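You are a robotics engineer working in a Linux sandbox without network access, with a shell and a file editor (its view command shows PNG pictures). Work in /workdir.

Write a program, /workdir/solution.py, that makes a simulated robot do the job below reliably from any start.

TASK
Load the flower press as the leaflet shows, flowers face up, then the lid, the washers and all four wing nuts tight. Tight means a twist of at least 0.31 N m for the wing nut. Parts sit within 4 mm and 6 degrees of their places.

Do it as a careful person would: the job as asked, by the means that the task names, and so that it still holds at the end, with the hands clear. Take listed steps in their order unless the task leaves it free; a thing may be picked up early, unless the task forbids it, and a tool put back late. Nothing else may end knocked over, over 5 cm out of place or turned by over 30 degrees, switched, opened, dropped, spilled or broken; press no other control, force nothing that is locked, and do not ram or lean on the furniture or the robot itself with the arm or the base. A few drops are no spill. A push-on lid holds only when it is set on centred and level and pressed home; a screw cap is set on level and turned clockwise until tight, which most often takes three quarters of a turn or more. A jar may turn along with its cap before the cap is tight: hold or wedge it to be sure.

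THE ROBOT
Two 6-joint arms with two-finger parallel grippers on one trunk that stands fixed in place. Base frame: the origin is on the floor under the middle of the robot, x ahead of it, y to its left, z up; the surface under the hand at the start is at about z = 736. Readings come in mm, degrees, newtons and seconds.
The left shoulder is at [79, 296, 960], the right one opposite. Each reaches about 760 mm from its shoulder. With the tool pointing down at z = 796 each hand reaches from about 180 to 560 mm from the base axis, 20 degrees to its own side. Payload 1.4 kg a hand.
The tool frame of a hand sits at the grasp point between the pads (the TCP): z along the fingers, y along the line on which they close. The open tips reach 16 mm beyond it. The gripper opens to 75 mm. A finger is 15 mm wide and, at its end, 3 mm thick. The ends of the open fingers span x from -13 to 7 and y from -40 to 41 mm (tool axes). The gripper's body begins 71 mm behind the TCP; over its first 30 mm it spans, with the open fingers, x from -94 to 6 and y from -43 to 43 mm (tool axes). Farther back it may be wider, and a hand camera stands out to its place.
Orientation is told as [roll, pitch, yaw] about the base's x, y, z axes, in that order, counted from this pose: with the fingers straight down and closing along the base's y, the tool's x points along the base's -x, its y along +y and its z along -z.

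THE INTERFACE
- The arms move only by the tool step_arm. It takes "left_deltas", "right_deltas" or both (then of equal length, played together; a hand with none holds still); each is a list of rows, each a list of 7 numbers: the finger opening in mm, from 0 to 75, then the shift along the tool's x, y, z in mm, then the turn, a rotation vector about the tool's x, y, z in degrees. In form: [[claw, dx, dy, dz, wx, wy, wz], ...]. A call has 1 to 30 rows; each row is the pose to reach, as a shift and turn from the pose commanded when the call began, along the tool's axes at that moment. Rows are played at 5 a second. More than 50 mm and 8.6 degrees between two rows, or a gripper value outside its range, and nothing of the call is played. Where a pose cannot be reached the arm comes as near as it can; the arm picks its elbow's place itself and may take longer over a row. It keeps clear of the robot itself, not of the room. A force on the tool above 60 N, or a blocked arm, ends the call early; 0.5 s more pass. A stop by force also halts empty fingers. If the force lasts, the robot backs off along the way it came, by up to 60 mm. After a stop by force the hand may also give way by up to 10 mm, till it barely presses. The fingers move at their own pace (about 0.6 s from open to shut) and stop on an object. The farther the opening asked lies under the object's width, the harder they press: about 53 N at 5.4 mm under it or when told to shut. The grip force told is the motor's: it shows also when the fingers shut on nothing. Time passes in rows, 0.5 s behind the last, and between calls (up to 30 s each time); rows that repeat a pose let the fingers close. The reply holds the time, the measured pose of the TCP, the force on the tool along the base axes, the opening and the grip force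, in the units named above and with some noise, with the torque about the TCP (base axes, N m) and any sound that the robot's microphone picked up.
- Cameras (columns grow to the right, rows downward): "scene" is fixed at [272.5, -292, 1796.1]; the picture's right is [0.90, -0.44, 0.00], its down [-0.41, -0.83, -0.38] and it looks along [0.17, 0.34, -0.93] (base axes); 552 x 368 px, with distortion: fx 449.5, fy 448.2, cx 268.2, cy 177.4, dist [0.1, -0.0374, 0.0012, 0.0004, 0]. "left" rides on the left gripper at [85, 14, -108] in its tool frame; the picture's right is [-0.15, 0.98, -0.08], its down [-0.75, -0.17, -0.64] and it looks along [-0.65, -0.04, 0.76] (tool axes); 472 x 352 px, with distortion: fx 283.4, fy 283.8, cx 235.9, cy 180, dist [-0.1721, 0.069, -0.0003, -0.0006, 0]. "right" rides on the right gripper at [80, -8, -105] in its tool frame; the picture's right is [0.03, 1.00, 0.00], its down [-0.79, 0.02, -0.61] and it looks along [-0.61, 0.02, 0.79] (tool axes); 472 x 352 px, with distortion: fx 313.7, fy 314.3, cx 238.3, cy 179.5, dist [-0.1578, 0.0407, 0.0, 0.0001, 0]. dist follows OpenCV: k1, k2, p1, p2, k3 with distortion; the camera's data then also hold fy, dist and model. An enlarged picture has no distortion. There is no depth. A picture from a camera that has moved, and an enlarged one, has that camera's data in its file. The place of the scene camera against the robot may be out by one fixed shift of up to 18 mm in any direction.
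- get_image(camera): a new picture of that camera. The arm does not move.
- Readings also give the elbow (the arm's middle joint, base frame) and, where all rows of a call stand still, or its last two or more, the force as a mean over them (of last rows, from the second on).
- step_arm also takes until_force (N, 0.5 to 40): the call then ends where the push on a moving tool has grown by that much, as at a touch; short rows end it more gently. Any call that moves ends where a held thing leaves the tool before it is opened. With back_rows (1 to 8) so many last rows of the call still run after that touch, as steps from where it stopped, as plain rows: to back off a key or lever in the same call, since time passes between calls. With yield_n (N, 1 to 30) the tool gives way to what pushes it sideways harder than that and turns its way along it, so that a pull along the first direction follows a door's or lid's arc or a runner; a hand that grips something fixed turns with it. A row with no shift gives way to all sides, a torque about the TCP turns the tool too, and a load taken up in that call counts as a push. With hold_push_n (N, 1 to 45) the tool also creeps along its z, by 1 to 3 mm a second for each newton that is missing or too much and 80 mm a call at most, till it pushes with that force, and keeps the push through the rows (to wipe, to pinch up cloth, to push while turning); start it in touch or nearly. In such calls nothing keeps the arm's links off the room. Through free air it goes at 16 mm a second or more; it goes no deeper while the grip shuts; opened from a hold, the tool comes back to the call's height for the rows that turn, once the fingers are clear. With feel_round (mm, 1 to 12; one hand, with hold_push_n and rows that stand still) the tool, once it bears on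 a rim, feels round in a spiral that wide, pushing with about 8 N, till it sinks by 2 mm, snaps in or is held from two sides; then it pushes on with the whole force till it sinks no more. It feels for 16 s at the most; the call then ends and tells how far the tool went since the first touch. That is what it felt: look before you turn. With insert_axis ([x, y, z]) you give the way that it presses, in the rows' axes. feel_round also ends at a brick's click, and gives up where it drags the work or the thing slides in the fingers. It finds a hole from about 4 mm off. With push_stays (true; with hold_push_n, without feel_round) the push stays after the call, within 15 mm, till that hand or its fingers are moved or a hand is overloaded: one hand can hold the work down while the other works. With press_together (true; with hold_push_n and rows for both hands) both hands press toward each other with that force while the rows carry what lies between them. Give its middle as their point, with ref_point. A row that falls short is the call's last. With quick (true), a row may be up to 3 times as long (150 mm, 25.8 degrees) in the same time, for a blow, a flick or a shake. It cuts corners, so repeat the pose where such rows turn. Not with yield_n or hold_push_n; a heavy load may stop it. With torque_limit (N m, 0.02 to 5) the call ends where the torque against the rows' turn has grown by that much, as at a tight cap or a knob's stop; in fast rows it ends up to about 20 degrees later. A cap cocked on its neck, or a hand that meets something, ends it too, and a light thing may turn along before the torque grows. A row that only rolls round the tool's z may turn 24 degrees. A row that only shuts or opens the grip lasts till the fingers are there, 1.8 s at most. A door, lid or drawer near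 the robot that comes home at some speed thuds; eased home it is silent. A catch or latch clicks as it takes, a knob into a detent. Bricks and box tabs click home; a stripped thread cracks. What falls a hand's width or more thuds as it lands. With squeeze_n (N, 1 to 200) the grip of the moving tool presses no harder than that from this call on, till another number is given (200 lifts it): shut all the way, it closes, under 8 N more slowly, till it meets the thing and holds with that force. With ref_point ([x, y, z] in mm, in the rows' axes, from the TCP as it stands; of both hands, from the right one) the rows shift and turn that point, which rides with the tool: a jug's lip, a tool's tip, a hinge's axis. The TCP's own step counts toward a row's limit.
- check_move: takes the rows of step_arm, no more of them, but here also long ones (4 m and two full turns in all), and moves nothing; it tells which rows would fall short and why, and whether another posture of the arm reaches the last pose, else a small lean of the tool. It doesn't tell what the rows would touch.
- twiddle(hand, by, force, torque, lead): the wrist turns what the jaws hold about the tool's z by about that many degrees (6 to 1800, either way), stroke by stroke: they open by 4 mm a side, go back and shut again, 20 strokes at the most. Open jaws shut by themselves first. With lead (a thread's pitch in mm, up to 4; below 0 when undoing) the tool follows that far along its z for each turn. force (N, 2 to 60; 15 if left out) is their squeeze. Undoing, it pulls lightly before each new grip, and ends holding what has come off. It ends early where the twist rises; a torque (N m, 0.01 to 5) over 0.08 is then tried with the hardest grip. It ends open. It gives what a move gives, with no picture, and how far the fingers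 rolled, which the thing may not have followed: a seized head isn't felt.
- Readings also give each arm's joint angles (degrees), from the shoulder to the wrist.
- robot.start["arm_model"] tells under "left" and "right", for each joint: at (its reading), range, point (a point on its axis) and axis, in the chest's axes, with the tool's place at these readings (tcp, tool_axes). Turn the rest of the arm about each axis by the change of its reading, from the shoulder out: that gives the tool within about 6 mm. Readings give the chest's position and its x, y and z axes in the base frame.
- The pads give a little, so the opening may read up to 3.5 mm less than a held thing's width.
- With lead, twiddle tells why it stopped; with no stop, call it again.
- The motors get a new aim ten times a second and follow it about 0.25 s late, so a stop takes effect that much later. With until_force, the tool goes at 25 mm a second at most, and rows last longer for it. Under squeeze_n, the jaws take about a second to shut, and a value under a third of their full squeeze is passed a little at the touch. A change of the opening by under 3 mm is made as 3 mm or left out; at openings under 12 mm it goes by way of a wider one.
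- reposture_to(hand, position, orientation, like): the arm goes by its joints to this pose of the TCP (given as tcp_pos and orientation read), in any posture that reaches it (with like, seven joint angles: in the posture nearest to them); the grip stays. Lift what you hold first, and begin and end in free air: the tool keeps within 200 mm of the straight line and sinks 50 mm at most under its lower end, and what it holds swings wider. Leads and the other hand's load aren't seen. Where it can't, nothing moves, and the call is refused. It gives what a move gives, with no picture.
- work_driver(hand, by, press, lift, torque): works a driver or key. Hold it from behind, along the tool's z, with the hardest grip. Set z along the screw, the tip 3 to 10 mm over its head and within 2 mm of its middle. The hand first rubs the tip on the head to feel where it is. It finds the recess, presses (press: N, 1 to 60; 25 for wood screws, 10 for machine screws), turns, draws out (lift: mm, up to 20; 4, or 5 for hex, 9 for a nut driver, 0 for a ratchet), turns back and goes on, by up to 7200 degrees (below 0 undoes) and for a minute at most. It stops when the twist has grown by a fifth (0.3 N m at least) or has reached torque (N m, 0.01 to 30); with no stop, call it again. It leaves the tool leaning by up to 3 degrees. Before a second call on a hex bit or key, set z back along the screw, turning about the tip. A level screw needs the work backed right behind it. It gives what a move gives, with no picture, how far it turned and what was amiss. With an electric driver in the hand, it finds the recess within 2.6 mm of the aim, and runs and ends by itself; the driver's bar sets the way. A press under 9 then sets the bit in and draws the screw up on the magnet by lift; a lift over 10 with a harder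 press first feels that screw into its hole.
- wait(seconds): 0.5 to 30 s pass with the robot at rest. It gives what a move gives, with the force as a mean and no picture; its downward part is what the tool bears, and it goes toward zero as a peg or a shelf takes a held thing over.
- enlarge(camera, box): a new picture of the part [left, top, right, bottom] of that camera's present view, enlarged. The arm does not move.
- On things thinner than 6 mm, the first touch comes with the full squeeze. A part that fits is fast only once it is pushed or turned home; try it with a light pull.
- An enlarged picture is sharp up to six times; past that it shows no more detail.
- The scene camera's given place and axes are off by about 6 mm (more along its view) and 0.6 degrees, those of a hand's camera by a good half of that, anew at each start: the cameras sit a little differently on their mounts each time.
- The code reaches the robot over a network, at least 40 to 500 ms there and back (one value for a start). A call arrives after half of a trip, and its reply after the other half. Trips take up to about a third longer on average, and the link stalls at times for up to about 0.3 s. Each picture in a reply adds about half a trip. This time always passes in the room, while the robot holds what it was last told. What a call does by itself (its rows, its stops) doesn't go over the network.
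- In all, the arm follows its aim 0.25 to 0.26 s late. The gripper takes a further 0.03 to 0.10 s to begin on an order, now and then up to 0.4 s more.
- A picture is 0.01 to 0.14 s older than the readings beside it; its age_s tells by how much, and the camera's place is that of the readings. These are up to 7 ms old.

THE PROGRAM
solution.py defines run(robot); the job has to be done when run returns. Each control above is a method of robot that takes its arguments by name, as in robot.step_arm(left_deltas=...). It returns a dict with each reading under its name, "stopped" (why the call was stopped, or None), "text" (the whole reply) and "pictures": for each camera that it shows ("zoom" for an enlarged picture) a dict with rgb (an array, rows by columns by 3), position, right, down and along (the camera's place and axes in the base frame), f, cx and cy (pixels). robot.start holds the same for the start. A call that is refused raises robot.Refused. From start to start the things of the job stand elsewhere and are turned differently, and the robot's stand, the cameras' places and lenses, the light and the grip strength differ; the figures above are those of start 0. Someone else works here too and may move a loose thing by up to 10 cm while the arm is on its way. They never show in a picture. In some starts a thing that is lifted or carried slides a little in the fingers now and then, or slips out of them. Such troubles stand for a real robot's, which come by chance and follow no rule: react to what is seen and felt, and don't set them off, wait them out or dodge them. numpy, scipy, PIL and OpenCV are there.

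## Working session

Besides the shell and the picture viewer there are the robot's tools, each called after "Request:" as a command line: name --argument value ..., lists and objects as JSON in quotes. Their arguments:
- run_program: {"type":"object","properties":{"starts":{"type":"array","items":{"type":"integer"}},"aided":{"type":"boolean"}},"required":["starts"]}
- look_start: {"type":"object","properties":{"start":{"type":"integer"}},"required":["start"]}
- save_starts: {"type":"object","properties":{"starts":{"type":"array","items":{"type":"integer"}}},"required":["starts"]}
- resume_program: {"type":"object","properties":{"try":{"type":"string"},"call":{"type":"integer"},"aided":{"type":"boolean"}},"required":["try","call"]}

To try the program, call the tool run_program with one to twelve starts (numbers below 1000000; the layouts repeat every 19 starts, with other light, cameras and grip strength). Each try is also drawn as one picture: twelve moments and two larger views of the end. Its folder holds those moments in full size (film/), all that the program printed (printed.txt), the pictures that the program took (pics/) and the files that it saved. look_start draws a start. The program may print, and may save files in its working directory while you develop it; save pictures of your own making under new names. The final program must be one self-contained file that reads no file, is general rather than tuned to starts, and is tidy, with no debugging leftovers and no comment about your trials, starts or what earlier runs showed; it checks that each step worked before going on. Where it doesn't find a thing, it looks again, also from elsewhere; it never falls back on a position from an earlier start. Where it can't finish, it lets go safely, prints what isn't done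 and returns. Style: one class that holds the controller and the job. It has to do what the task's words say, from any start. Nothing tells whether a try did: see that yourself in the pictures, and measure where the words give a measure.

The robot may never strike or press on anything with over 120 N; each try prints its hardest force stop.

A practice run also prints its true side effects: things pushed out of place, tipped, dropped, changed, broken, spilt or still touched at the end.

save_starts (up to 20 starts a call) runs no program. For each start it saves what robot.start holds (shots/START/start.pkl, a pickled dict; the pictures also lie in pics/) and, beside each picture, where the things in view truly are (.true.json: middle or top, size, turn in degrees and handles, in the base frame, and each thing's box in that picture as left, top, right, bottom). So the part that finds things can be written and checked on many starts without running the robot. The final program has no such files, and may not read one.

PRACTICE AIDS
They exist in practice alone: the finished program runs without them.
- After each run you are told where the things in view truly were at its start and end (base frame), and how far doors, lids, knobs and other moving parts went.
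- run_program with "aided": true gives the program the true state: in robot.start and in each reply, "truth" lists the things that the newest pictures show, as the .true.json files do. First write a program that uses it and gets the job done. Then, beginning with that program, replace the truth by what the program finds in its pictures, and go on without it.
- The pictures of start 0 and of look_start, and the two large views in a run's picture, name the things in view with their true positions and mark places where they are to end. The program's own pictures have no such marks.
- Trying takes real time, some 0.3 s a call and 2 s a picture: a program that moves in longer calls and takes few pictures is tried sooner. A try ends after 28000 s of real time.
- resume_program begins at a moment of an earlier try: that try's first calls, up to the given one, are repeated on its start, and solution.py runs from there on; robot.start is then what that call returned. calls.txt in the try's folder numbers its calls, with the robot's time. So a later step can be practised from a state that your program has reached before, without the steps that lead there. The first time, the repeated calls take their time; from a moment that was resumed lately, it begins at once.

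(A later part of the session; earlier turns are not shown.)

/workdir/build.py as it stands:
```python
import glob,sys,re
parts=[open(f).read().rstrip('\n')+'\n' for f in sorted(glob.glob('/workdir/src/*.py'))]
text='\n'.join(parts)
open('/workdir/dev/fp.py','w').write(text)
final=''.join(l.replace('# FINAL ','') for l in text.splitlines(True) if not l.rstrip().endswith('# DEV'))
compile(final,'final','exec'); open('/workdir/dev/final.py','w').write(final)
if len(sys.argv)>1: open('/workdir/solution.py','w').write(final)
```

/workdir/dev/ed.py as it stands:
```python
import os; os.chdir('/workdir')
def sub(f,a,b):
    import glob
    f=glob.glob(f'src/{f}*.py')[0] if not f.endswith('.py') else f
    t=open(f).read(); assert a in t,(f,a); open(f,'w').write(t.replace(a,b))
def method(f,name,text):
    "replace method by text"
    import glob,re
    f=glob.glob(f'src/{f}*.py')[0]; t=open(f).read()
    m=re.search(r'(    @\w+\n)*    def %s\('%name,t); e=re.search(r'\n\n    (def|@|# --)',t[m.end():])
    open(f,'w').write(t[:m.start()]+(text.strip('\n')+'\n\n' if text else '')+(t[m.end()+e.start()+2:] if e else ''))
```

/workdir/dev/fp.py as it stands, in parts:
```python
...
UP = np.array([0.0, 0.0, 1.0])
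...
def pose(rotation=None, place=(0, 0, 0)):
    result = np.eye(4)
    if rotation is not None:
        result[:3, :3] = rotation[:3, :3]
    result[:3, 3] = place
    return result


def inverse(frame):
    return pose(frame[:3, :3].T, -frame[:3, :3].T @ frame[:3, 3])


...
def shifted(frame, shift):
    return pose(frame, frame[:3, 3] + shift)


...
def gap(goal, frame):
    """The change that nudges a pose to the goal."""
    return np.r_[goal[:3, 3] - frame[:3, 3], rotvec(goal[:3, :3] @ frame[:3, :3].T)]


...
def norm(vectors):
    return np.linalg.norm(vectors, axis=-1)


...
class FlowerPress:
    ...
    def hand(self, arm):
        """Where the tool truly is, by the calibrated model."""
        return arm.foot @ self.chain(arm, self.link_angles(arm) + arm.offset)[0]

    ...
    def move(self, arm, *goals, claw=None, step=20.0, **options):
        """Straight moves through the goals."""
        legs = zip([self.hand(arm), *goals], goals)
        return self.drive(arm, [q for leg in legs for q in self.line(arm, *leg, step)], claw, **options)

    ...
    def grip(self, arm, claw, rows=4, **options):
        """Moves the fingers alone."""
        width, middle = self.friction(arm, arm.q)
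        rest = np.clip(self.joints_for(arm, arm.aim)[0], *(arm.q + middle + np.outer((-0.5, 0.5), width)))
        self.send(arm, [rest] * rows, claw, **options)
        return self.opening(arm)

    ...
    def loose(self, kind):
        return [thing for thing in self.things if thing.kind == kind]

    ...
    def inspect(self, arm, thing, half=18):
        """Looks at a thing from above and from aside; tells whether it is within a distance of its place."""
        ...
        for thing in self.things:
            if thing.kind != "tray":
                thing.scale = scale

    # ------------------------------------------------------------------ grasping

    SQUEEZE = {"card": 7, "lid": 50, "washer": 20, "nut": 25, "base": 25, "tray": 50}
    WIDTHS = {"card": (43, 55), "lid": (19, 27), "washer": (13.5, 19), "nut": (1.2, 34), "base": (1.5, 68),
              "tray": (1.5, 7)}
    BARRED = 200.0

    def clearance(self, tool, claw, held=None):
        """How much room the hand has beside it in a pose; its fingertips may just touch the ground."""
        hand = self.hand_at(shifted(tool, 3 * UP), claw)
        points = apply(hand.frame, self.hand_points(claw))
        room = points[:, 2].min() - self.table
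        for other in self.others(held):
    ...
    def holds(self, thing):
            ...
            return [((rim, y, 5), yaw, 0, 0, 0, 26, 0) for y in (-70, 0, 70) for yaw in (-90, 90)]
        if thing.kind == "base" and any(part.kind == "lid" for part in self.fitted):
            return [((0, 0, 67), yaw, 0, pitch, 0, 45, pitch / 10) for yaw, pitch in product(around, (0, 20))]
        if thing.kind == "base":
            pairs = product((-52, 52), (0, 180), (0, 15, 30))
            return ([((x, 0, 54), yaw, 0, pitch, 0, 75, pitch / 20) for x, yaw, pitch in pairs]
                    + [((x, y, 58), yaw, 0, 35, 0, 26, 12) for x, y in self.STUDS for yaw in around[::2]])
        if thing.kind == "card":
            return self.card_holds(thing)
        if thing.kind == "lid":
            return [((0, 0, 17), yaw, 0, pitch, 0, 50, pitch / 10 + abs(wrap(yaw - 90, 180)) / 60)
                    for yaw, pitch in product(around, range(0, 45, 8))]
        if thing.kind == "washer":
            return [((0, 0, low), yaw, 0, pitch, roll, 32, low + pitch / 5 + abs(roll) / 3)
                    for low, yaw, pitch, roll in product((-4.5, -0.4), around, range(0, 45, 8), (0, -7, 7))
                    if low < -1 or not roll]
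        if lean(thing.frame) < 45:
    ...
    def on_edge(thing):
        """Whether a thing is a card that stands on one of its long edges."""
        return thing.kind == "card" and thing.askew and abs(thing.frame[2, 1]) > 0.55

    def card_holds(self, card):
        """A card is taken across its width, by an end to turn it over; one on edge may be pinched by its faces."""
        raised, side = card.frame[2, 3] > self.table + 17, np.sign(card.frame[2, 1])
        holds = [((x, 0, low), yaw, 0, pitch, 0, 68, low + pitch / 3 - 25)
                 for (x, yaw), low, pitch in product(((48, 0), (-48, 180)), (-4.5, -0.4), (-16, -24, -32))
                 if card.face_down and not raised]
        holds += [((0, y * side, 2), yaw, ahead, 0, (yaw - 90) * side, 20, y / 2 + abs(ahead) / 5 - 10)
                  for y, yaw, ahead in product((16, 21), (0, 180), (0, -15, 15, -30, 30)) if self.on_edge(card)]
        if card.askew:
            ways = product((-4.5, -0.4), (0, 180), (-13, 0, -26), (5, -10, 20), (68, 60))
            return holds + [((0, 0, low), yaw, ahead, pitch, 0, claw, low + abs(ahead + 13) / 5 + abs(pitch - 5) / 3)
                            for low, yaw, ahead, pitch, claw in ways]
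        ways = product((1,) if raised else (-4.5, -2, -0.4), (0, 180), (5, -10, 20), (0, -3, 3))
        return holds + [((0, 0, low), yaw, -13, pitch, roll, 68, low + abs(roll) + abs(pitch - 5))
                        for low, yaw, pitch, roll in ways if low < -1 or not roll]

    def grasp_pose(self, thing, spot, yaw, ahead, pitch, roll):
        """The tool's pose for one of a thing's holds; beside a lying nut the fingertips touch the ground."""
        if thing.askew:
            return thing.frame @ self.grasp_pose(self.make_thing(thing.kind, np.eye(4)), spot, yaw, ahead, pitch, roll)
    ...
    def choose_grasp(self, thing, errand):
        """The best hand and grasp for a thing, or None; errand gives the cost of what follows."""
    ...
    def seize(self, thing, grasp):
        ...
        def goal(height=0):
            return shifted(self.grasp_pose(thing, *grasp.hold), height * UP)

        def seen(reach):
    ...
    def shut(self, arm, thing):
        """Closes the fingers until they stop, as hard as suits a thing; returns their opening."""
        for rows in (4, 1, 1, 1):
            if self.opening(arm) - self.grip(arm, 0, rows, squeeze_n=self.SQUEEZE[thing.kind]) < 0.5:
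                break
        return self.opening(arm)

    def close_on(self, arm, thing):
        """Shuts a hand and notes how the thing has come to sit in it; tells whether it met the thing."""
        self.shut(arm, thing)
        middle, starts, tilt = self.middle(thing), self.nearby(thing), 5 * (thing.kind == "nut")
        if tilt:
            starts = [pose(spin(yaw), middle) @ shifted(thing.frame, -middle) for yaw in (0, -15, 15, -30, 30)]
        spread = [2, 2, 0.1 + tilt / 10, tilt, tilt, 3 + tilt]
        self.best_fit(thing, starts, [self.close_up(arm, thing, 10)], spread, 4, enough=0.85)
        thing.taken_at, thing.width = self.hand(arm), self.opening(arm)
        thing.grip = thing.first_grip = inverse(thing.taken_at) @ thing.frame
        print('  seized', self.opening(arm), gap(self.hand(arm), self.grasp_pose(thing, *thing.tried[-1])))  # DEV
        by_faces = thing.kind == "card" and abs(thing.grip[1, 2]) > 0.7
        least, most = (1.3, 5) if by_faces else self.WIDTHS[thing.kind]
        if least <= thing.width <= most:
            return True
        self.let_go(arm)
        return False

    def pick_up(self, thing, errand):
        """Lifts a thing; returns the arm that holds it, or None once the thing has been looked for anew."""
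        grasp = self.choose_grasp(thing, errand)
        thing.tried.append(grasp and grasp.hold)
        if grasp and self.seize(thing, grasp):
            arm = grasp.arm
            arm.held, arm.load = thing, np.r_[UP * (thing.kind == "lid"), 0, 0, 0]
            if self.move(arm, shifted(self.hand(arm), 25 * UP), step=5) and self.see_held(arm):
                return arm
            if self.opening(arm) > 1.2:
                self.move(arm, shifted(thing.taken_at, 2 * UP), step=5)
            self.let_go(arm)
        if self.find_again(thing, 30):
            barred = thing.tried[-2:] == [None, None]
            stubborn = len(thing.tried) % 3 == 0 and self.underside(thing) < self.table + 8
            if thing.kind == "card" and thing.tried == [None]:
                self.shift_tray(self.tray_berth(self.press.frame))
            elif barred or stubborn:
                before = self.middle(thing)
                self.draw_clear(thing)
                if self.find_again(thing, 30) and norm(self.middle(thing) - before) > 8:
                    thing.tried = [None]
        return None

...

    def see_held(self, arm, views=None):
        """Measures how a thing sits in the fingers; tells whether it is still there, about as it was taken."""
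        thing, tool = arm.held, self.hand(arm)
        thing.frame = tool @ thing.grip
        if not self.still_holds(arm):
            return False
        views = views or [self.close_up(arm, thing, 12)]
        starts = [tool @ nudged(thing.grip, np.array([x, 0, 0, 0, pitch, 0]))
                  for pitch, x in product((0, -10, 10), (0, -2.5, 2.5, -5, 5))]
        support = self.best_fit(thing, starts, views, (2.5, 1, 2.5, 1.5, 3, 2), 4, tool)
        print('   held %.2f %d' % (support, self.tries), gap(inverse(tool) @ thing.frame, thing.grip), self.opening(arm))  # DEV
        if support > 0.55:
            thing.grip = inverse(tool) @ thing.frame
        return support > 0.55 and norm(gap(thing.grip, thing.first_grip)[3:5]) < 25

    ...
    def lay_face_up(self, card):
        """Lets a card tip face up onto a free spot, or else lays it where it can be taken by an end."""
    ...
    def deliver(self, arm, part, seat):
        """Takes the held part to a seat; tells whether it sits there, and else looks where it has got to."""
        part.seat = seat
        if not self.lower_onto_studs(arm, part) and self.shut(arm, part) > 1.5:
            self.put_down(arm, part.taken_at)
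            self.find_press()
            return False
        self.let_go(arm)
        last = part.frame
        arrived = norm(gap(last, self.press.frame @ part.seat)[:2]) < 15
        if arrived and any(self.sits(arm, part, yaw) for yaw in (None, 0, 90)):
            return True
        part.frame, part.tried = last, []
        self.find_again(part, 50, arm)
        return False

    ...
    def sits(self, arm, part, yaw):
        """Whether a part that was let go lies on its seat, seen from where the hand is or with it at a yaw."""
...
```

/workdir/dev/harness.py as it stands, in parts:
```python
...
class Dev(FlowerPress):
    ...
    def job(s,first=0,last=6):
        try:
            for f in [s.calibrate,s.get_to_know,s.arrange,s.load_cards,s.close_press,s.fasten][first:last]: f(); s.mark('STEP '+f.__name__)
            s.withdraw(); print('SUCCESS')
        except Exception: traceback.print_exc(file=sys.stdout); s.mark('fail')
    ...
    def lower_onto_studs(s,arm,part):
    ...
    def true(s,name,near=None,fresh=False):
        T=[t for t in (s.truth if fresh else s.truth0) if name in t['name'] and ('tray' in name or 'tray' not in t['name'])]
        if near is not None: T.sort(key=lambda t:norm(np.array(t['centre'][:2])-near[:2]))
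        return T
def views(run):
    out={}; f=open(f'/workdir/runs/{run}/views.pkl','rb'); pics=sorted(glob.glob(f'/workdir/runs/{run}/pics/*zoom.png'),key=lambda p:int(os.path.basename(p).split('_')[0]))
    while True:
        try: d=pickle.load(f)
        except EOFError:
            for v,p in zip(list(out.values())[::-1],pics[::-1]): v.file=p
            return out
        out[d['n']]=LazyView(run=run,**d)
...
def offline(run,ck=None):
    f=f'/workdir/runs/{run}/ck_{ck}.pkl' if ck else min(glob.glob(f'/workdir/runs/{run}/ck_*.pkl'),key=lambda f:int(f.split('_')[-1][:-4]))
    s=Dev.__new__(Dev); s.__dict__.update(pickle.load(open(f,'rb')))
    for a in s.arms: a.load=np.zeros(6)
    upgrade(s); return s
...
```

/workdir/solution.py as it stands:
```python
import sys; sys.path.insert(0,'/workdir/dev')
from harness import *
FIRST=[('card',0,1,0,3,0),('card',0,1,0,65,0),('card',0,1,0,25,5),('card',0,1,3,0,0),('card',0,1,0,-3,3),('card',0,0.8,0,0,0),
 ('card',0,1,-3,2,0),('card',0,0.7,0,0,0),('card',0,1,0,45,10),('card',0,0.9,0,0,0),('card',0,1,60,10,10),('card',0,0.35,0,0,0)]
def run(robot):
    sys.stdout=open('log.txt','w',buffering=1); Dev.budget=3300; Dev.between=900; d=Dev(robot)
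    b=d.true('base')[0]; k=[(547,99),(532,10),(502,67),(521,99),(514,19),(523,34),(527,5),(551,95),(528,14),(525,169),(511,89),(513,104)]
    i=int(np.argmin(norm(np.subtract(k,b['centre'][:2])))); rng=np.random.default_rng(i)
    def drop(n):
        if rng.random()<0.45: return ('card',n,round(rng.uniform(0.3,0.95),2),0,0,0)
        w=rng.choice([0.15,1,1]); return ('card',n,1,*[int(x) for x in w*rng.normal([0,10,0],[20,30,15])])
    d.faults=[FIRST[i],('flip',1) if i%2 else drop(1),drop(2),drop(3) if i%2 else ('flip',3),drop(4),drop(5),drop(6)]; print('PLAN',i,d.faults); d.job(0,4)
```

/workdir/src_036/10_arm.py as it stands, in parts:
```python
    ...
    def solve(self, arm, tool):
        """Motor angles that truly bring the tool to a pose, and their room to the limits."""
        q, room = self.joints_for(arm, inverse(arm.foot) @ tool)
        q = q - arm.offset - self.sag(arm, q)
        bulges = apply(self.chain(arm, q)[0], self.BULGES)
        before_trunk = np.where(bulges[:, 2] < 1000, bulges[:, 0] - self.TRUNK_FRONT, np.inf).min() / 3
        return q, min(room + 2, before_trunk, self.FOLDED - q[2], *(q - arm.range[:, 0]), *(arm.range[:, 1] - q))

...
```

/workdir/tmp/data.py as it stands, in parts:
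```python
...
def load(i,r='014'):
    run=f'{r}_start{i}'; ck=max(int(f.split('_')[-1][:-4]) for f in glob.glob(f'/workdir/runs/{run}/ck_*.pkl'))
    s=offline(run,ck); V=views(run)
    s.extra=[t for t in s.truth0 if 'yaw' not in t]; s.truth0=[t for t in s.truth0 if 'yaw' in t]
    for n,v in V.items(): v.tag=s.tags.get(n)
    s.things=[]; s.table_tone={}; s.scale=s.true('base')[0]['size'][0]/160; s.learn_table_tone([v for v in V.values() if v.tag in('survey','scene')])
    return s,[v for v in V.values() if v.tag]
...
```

```bash
cd /workdir; sed -n 60,124p src/10_arm.py; cat > tmp/i4.py <<'E'
import sys,re,time,io,contextlib; sys.path.insert(0,'/workdir/dev'); sys.path.insert(0,'/workdir/tmp')
from harness import *
F={}
for run,ck,face,ns,at in (('036_start44',337,'spacer',(374,376),(345,-8,830)),('036_start40',271,'spacer',(294,296),(345,0,830)),('036_start46',183,'daisy',(203,205),(321,-52,830))):
    V=views(run); s=offline(run,ck); c=[c for c in s.loose('card') if c.face==face][0]
    c.frame=pose(s.press.frame,at); vs=iter([V[n] for n in ns]); s.peer=lambda *a:True; s.close_up=lambda *a:next(vs)
    with contextlib.redirect_stdout(io.StringIO()): ok=s.inspect(s.left,c,50)
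    F[run]=c.frame; print(run,c.frame[:3,1]*np.sign(c.frame[2,1]),s.left.range.T)
    side=np.sign(c.frame[2,1])
    for roll in (90,75,60,45):
      for yaw in (0,180):
        t=s.grasp_pose(c,(0,16*side,2),yaw,0,0,(yaw-90)/90*roll*side)
        print(roll,yaw,[ '%.0f'%s.solve(a,t)[1] for a in s.arms],[s.solve(a,t)[0].round() for a in s.arms],'%.1f'%s.clearance(t,20))
pickle.dump(F,open('tmp/steep.pkl','wb'))
E
python3 tmp/i4.py
```

```text
        q = np.r_[bearing(wrist), angles] * arm.sign + arm.zero
        return q, min(*(q - arm.range[:, 0]), *(arm.range[:, 1] - q), (1 - stretch) * 100)

    @staticmethod
    def jacobian(axes, points, place):
        """Shift of a place and turn, per degree about each axis."""
        return np.vstack([np.radians(np.cross(axes, place - points)).T, axes.T])

    def joint_loads(self, arm, q):
        """Torque of the arm's own weight about each joint, in N m."""
        tool, axes, points = self.chain(arm, q)
        places = np.vstack([(points[:4] + points[1:5]) / 2, points[5], apply(tool, [-35, 0, -95])])
        weights = np.array([0, 1.4, 1.0, 0.45, 0.4, 0.6])[:, None] * 9.81e-3
        beyond = np.triu(np.ones((6, 6)))
        lever = beyond @ (weights * places) - (beyond @ weights) * points
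        return lever[:, 0] * axes[:, 1] - lever[:, 1] * axes[:, 0]

    def sag(self, arm, q):
        """How far each link hangs beyond its motor."""
        load = self.joint_loads(arm, q)
        return load * [0, 0.012, 0, 0.5, 0.4, 0] + np.tanh(20 * load) * [0, 0, 0, 0.11, 0.08, 0]

    def friction(self, arm, q):
        """Half-width and middle of the band of aims within which each joint stays put."""
        load = self.joint_loads(arm, q)
        width = [0.4, 0.5, 0.65, 0.6, 0.6, 0.63] + np.abs(load) * [0, 0.085, 0, 0.3, 0.8, 0]
        middle = -load * [0, 0.012, 0.015, 0, 0, 0] + self.effort(arm, q, arm.load)
        return width, middle

    def effort(self, arm, q, load):
        """The lead of the joints' aims with which the tool exerts a force and a torque."""
        tool, axes, points = self.chain(arm, q)
        return (np.cross(axes, tool[:3, 3] - points) @ load[:3] / 1000 + axes @ load[3:]) / self.STIFFNESS

    def read_pose(self, arm):
        turn = Rotation.from_euler("xyz", self.now[arm.name + "_orientation"], degrees=True)
        return pose(turn.as_matrix() @ DOWN, self.now[arm.name + "_tcp_pos"])

    def read_joints(self, arm):
        """Motor angles from the joint readings and the read tool pose together."""
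        q = np.array(self.now[arm.name + "_joint angles"])[JOINTS]
        tool, axes, points = self.chain(arm, q)
        trust = np.repeat([10.0, 15.0], 3)
        slope = self.jacobian(axes, points, tool[:3, 3]) * trust[:, None]
        error = gap(self.read_pose(arm), tool) * trust
        return q + np.linalg.solve(slope.T @ slope + 625 * np.eye(6), slope.T @ error)

    def link_angles(self, arm):
        return arm.q + arm.play + self.sag(arm, arm.q)

    def hand(self, arm):
        """Where the tool truly is, by the calibrated model."""
        return arm.foot @ self.chain(arm, self.link_angles(arm) + arm.offset)[0]

    def solve(self, arm, tool):
        """Motor angles that truly bring the tool to a pose, and their room to the limits."""
        q, room = self.joints_for(arm, inverse(arm.foot) @ tool)
        q = q - arm.offset - self.sag(arm, q)
        bulges = apply(self.chain(arm, q)[0], self.BULGES)
        before_trunk = np.where(bulges[:, 2] < 1000, bulges[:, 0] - self.TRUNK_FRONT, np.inf).min() / 3
        return q, min(room + 2, before_trunk, self.FOLDED - q[2], *(q - arm.range[:, 0]), *(arm.range[:, 1] - q))

    def opening(self, arm):
        return self.now[arm.name + "_opening"]

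036_start44 [-0.67  0.35  0.65] [[-148.  -88.    2.  -88.    2. -118.]
 [ 173.  118.  175.   88.  178.  118.]]
90 0 ['3', '4'] [array([ 51.,  25., 148., -42., 109., 108.]), array([ 66.,  52.,  84.,  48., 140.,   2.])] 6.1
90 180 ['-12', '-59'] [array([ 66.,  29., 136., -30., 119., -61.]), array([  67.,   37.,  113.,   35.,  140., -177.])] 3.5
75 0 ['9', '27'] [array([ 49.,  21., 135., -10., 103., 109.]), array([ 61.,  46.,  86.,  46., 125.,  -5.])] 2.5
75 180 ['13', '-59'] [array([ 63.,  27., 124.,  -2., 110., -58.]), array([ 61.,  31., 115.,  33., 125., 174.])] 2.5
60 0 ['9', '31'] [array([ 46.,  25., 119.,  17.,  98., 109.]), array([ 56.,  44.,  85.,  48., 110., -11.])] 1.0
60 180 ['17', '-52'] [array([ 59.,  31., 108.,  23., 101., -58.]), array([ 54.,  28., 114.,  35., 110., 167.])] 1.0
45 0 ['10', '36'] [array([ 44.,  34., 100.,  41.,  93., 108.]), array([ 50.,  45.,  81.,  52.,  95., -17.])] 0.5
45 180 ['23', '-45'] [array([ 56.,  40.,  89.,  46.,  94., -60.]), array([ 47.,  28., 110.,  40.,  95., 160.])] 0.5
036_start40 [ 0.56 -0.27  0.78] [[-148.  -88.    2.  -88.    2. -118.]
 [ 173.  118.  175.   88.  178.  118.]]
90 0 ['-38', '-19'] [array([ 49.,  87.,  13., 115.,  78., -70.]), array([ 26.,  55.,  76.,  78.,  58., 137.])] 6.0
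90 180 ['-28', '-11'] [array([ 39.,  87.,  13., 116.,  83., 103.]), array([ 32.,  79.,  27.,  99.,  55., -37.])] -1.4
75 0 ['-12', '-28'] [array([ 50.,  79.,  22., 100.,  82., -65.]), array([ 31.,  44.,  89.,  63.,  68., 146.])] 2.6
75 180 ['2', '10'] [array([ 40.,  64.,  50.,  86.,  85., 105.]), array([ 36.,  62.,  55.,  78.,  67., -28.])] 0.6
60 0 ['23', '-36'] [array([ 53.,  53.,  67.,  65.,  87., -62.]), array([ 36.,  36.,  99.,  52.,  80., 154.])] 0.7
60 180 ['10', '23'] [array([ 42.,  46.,  80.,  60.,  88., 108.]), array([ 41.,  53.,  69.,  65.,  80., -21.])] 0.7
45 0 ['25', '-43'] [array([ 55.,  40.,  91.,  41.,  94., -59.]), array([ 43.,  31., 107.,  43.,  94., 161.])] 0.2
45 180 ['8', '32'] [array([ 44.,  34., 102.,  36.,  92., 110.]), array([ 47.,  48.,  78.,  56.,  94., -15.])] 0.2
036_start46 [-0.7   0.17  0.7 ] [[-148.  -88.    2.  -88.    2. -118.]
 [ 173.  118.  175.   88.  178.  118.]]
90 0 ['-16', '-45'] [array([ 72.,  36., 115.,   1., 129., -40.]), array([ 63.,  20., 141.,   4., 129., 163.])] 2.4
90 180 ['-13', '-6'] [array([ 63.,  26., 136., -15., 124., 131.]), array([ 66.,  33., 117.,  18., 129., -13.])] 1.2
75 0 ['12', '-39'] [array([ 67.,  36., 105.,  20., 116., -39.]), array([ 55.,  16., 137.,  14., 113., 157.])] 2.3
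75 180 ['-14', '16'] [array([ 58.,  24., 126.,   8., 112., 132.]), array([ 60.,  30., 113.,  26., 114., -17.])] -2.8
60 0 ['18', '-33'] [array([ 62.,  40.,  91.,  38., 103., -41.]), array([ 47.,  17., 129.,  25.,  98., 151.])] 0.8
60 180 ['-12', '20'] [array([ 53.,  28., 112.,  28., 101., 130.]), array([ 54.,  31., 107.,  35.,  99., -22.])] -0.9
45 0 ['24', '-27'] [array([ 58.,  49.,  74.,  58.,  92., -45.]), array([ 40.,  22., 120.,  37.,  85., 145.])] 0.3
45 180 ['-8', '26'] [array([ 49.,  37.,  95.,  48.,  91., 126.]), array([ 47.,  35.,  98.,  46.,  85., -28.])] 0.3
```

```bash
cd /workdir; cat > tmp/p2.py <<'E'
import sys; sys.path.insert(0,'/workdir/dev')
from ed import *
method('60','card_holds','''
    def card_holds(self, card):
        """A card is taken across its width, by an end to turn it over; one on edge is pinched by its faces."""
        raised, side = card.frame[2, 3] > self.table + 17, np.sign(card.frame[2, 1])
        if self.on_edge(card):
            ways = product((16, 21), (1, -1), (0, -15, 15, -30, 30), (80, 65, 50))
            return [((0, y * side, 2), 90 + 90 * way, ahead, 0, roll * way * side, 28, (y + abs(ahead) - roll) / 4)
                    for y, way, ahead, roll in ways]
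        by_end = [((x, 0, low), yaw, 0, pitch, 0, 68, low + pitch / 3 - 25)
                  for (x, yaw), low, pitch in product(((48, 0), (-48, 180)), (-4.5, -0.4), (-16, -24, -32))
                  if card.face_down and not raised]
        if card.askew:
            ways = product((-4.5, -0.4), (0, 180), (-13, 0, -26), (5, -10, 20), (68, 60))
            return by_end + [((0, 0, low), yaw, ahead, pitch, 0, claw, low + abs(ahead + 13) / 5 + abs(pitch - 5) / 3)
                             for low, yaw, ahead, pitch, claw in ways]
        ways = product((1,) if raised else (-4.5, -2, -0.4), (0, 180), (5, -10, 20), (0, -3, 3))
        return by_end + [((0, 0, low), yaw, -13, pitch, roll, 68, low + abs(roll) + abs(pitch - 5))
                         for low, yaw, pitch, roll in ways if low < -1 or not roll]
''')
sub('60','''        by_faces = thing.kind == "card" and abs(thing.grip[1, 2]) > 0.7
        least, most = (1.3, 5) if by_faces else self.WIDTHS[thing.kind]
''','''        least, most = self.WIDTHS["card on edge" if self.on_edge(thing) else thing.kind]
''')
sub('60','''              "tray": (1.5, 7)}''','''              "tray": (1.5, 7), "card on edge": (1.3, 22)}''')
sub('60','''            return shifted(self.grasp_pose(thing, *grasp.hold), height * UP)
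''','''            tool = self.grasp_pose(thing, *grasp.hold)
            return shifted(tool, height * (-tool[:3, 2] if self.on_edge(thing) else UP))
''')
sub('60','''            if self.move(arm, shifted(self.hand(arm), 25 * UP), step=5) and self.see_held(arm):
''','''            check = self.feel_pinched if self.on_edge(thing) else self.see_held
            if self.move(arm, shifted(self.hand(arm), 25 * UP), step=5) and check(arm):
''')
sub('60','''    def see_held(self, arm, views=None):''','''    def feel_pinched(self, arm):
        """Tells whether a card hangs between the fingers by its faces, and notes how."""
        card = arm.held
        x, z = np.sign(card.grip[0, 0]), np.sign(card.grip[1, 2])
        card.grip = pose(np.array([[x, 0, 0], [0, 0, z], [0, -x * z, 0]]), [card.grip[0, 3], -2 * z, 30])
        card.width = self.shut(arm, card)
        print('  pinched', card.width)  # DEV
        return 1.3 < card.width < 10

    def see_held(self, arm, views=None):''')
sub('80','''        if not self.lower_onto_studs(arm, part) and self.shut(arm, part) > 1.5:
''','''        lowered = self.lower_onto_studs(arm, part)
        if not lowered and self.shut(arm, part) > 1.5:
''')
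sub('80','''        if arrived and any(self.sits(arm, part, yaw) for yaw in (None, 0, 90)):
''','''        looks = (self.sits(arm, part, yaw) for yaw in (None, 0, 90))
        if arrived and (any(looks) if lowered or part.kind != "card" else all(looks)):
''')
E
python3 tmp/p2.py; python3 build.py; cat > tmp/i3.py <<'E'
import sys,re,time,io,contextlib; sys.path.insert(0,'/workdir/dev'); sys.path.insert(0,'/workdir/tmp')
from harness import *
F=pickle.load(open('tmp/steep.pkl','rb'))
for run,ck,face in (('036_start44',337,'spacer'),('036_start40',271,'spacer'),('036_start46',183,'daisy')):
  for down in (False,True):
    s=offline(run,ck); c=[c for c in s.loose('card') if c.face==face][0]; c.frame=F[run]; c.askew=True; c.face_down=down
    g=s.choose_grasp(c,lambda *a:0)
    if g:
        tool=s.grasp_pose(c,*g.hold); c.grip=inverse(tool)@c.frame; c.taken_at=tool; g0=c.grip; g.arm.held=c; s.shut=lambda *a:3; s.feel_pinched(g.arm); print(gap(c.grip,g0),np.linalg.det(c.grip), s.solve(g.arm,tool))
        s.pick_up=lambda *a:g.arm; out=[]; s.put_down=lambda a,t:out.append(((t@c.grip)[:3,2:].T.ravel(),s.solve(a,t)))
        t=time.time()
        with contextlib.redirect_stdout(io.StringIO()): s.lay_face_up(c)
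        print(out,time.time()-t)
E
python3 tmp/i3.py
```

```text
grasp card [342.55 -12.31 786.09] ('right', [(0, np.float64(16.0), 2), 0, 0, 0, np.float64(-80.0)], 28, '-13.2')
  pinched 3
[  0.     1.75   4.46 -10.     0.     0.  ] 1.0 (array([ 62.97,  47.67,  86.11,  46.07, 130.01,  -3.29]), np.float64(24.76858997352184))
[(array([  -0.75,   -0.43,    0.5 ,  275.18, -155.67,  765.54]), (array([25.76, 42.22, 99.33, 68.78, 92.8 , 81.28]), np.float64(19.221006389559392)))] 3.1936287879943848
grasp card [342.55 -12.31 786.09] ('right', [(0, np.float64(16.0), 2), 0, 0, 0, np.float64(-80.0)], 28, '-13.2')
  pinched 3
[  0.     1.75   4.46 -10.     0.     0.  ] 1.0 (array([ 62.97,  47.67,  86.11,  46.07, 130.01,  -3.29]), np.float64(24.76858997352184))
[(array([   0.75,    0.43,   -0.5 ,  272.3 , -157.33,  767.46]), (array([ 39.95,  42.83,  97.85,  69.21,  85.68, -86.48]), np.float64(18.790034614992948)))] 3.266627073287964
grasp card [345.54  -0.43 779.28] ('right', [(0, np.float64(16.0), 2), 180, 0, 0, np.float64(65.0)], 28, '-7.9')
  pinched 3
[ 0.   -4.76  3.23 25.   -0.   -0.  ] 1.0 (array([ 39.41,  55.26,  64.98,  68.68,  75.32, -23.35]), np.float64(19.323929867155258))
[(array([  -0.85,    0.15,    0.5 ,  248.95, -148.05,  761.65]), (array([ 28.44,  38.55, 106.77,  62.4 ,  68.63, -52.87]), np.float64(24.11071570198622)))] 3.154805898666382
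grasp card [345.54  -0.43 779.28] ('right', [(0, np.float64(16.0), 2), 180, 0, 0, np.float64(65.0)], 28, '-7.9')
  pinched 3
[ 0.   -4.76  3.23 25.   -0.   -0.  ] 1.0 (array([ 39.41,  55.26,  64.98,  68.68,  75.32, -23.35]), np.float64(19.323929867155258))
[(array([   0.85,   -0.15,   -0.5 ,  245.44, -147.43,  763.7 ]), (array([ 15.15,  31.71, 120.24,  59.39,  74.42, 114.64]), np.float64(3.3557231781943813)))] 3.104356527328491
grasp card [321.19 -53.36 787.33] ('left', [(0, np.float64(-16.0), 2), 0, 0, 0, np.float64(80.0)], 28, '-10.0')
  pinched 3
[ 0.   -1.77  3.94 10.   -0.    0.  ] 1.0 (array([ 68.61,  35.2 , 108.87,  14.11, 119.92, -39.23]), np.float64(10.871716138468136))
[(array([  0.56,   0.66,   0.5 , 467.25,  83.64, 769.36]), (array([ 39.45,  61.69,  58.54,  60.82, 121.46,   0.3 ]), np.float64(27.17818870772438)))] 3.117295026779175
grasp card [321.19 -53.36 787.33] ('left', [(0, np.float64(-16.0), 2), 0, 0, 0, np.float64(80.0)], 28, '-10.0')
  pinched 3
[ 0.   -1.77  3.94 10.   -0.    0.  ] 1.0 (array([ 68.61,  35.2 , 108.87,  14.11, 119.92, -39.23]), np.float64(10.871716138468136))
[(array([  0.  ,   0.87,  -0.5 , 485.  ,  85.28, 771.34]), (array([13.13, 56.39, 69.49, 47.54, 62.49, 16.05]), np.float64(40.4597980589857)))] 3.1102399826049805
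```

```bash
cd /workdir; cat > solution.py <<'E'
import sys; sys.path.insert(0,'/workdir/dev')
from harness import *
FIX={0:[('card',0,1,0,8,4)],1:[('flip',1)],2:[('card',0,1,0,25,5)],3:[('card',0,1,0,-14,-5)],4:[('card',1,1,33,29,-24)],5:[('card',2,1,0,3,2)],6:[('card',1,1,-51,5,15)],
 7:[('card',1,1,1,50,-7)],8:[('card',0,0.81,0,0,0)],9:[('flip',1)],10:[('card',0,1,60,10,10)],11:[('card',1,1,4,18,3)]}
def run(robot):
    sys.stdout=open('log.txt','w',buffering=1); Dev.budget=3000; Dev.between=1000; d=Dev(robot)
    b=d.true('base')[0]; k=[(547,99),(532,10),(502,67),(521,99),(514,19),(523,34),(527,5),(551,95),(528,14),(525,169),(511,89),(513,104)]
    i=int(np.argmin(norm(np.subtract(k,b['centre'][:2])))); rng=np.random.default_rng(100+i)
    def drop(n):
        if rng.random()<0.35: return ('card',n,round(rng.uniform(0.1,0.98),2),0,0,0)
        w=rng.choice([0.15,0.4,1]); return ('card',n,1,*[int(x) for x in w*rng.normal([0,10,0],[20,30,15])])
    d.faults=FIX[i]+[drop(n) for n in range(FIX[i][0][1]+1,7)]; print('PLAN',i,d.faults); d.job(0,4)
E
cp -r src src_037
```

```text
(no output)
```

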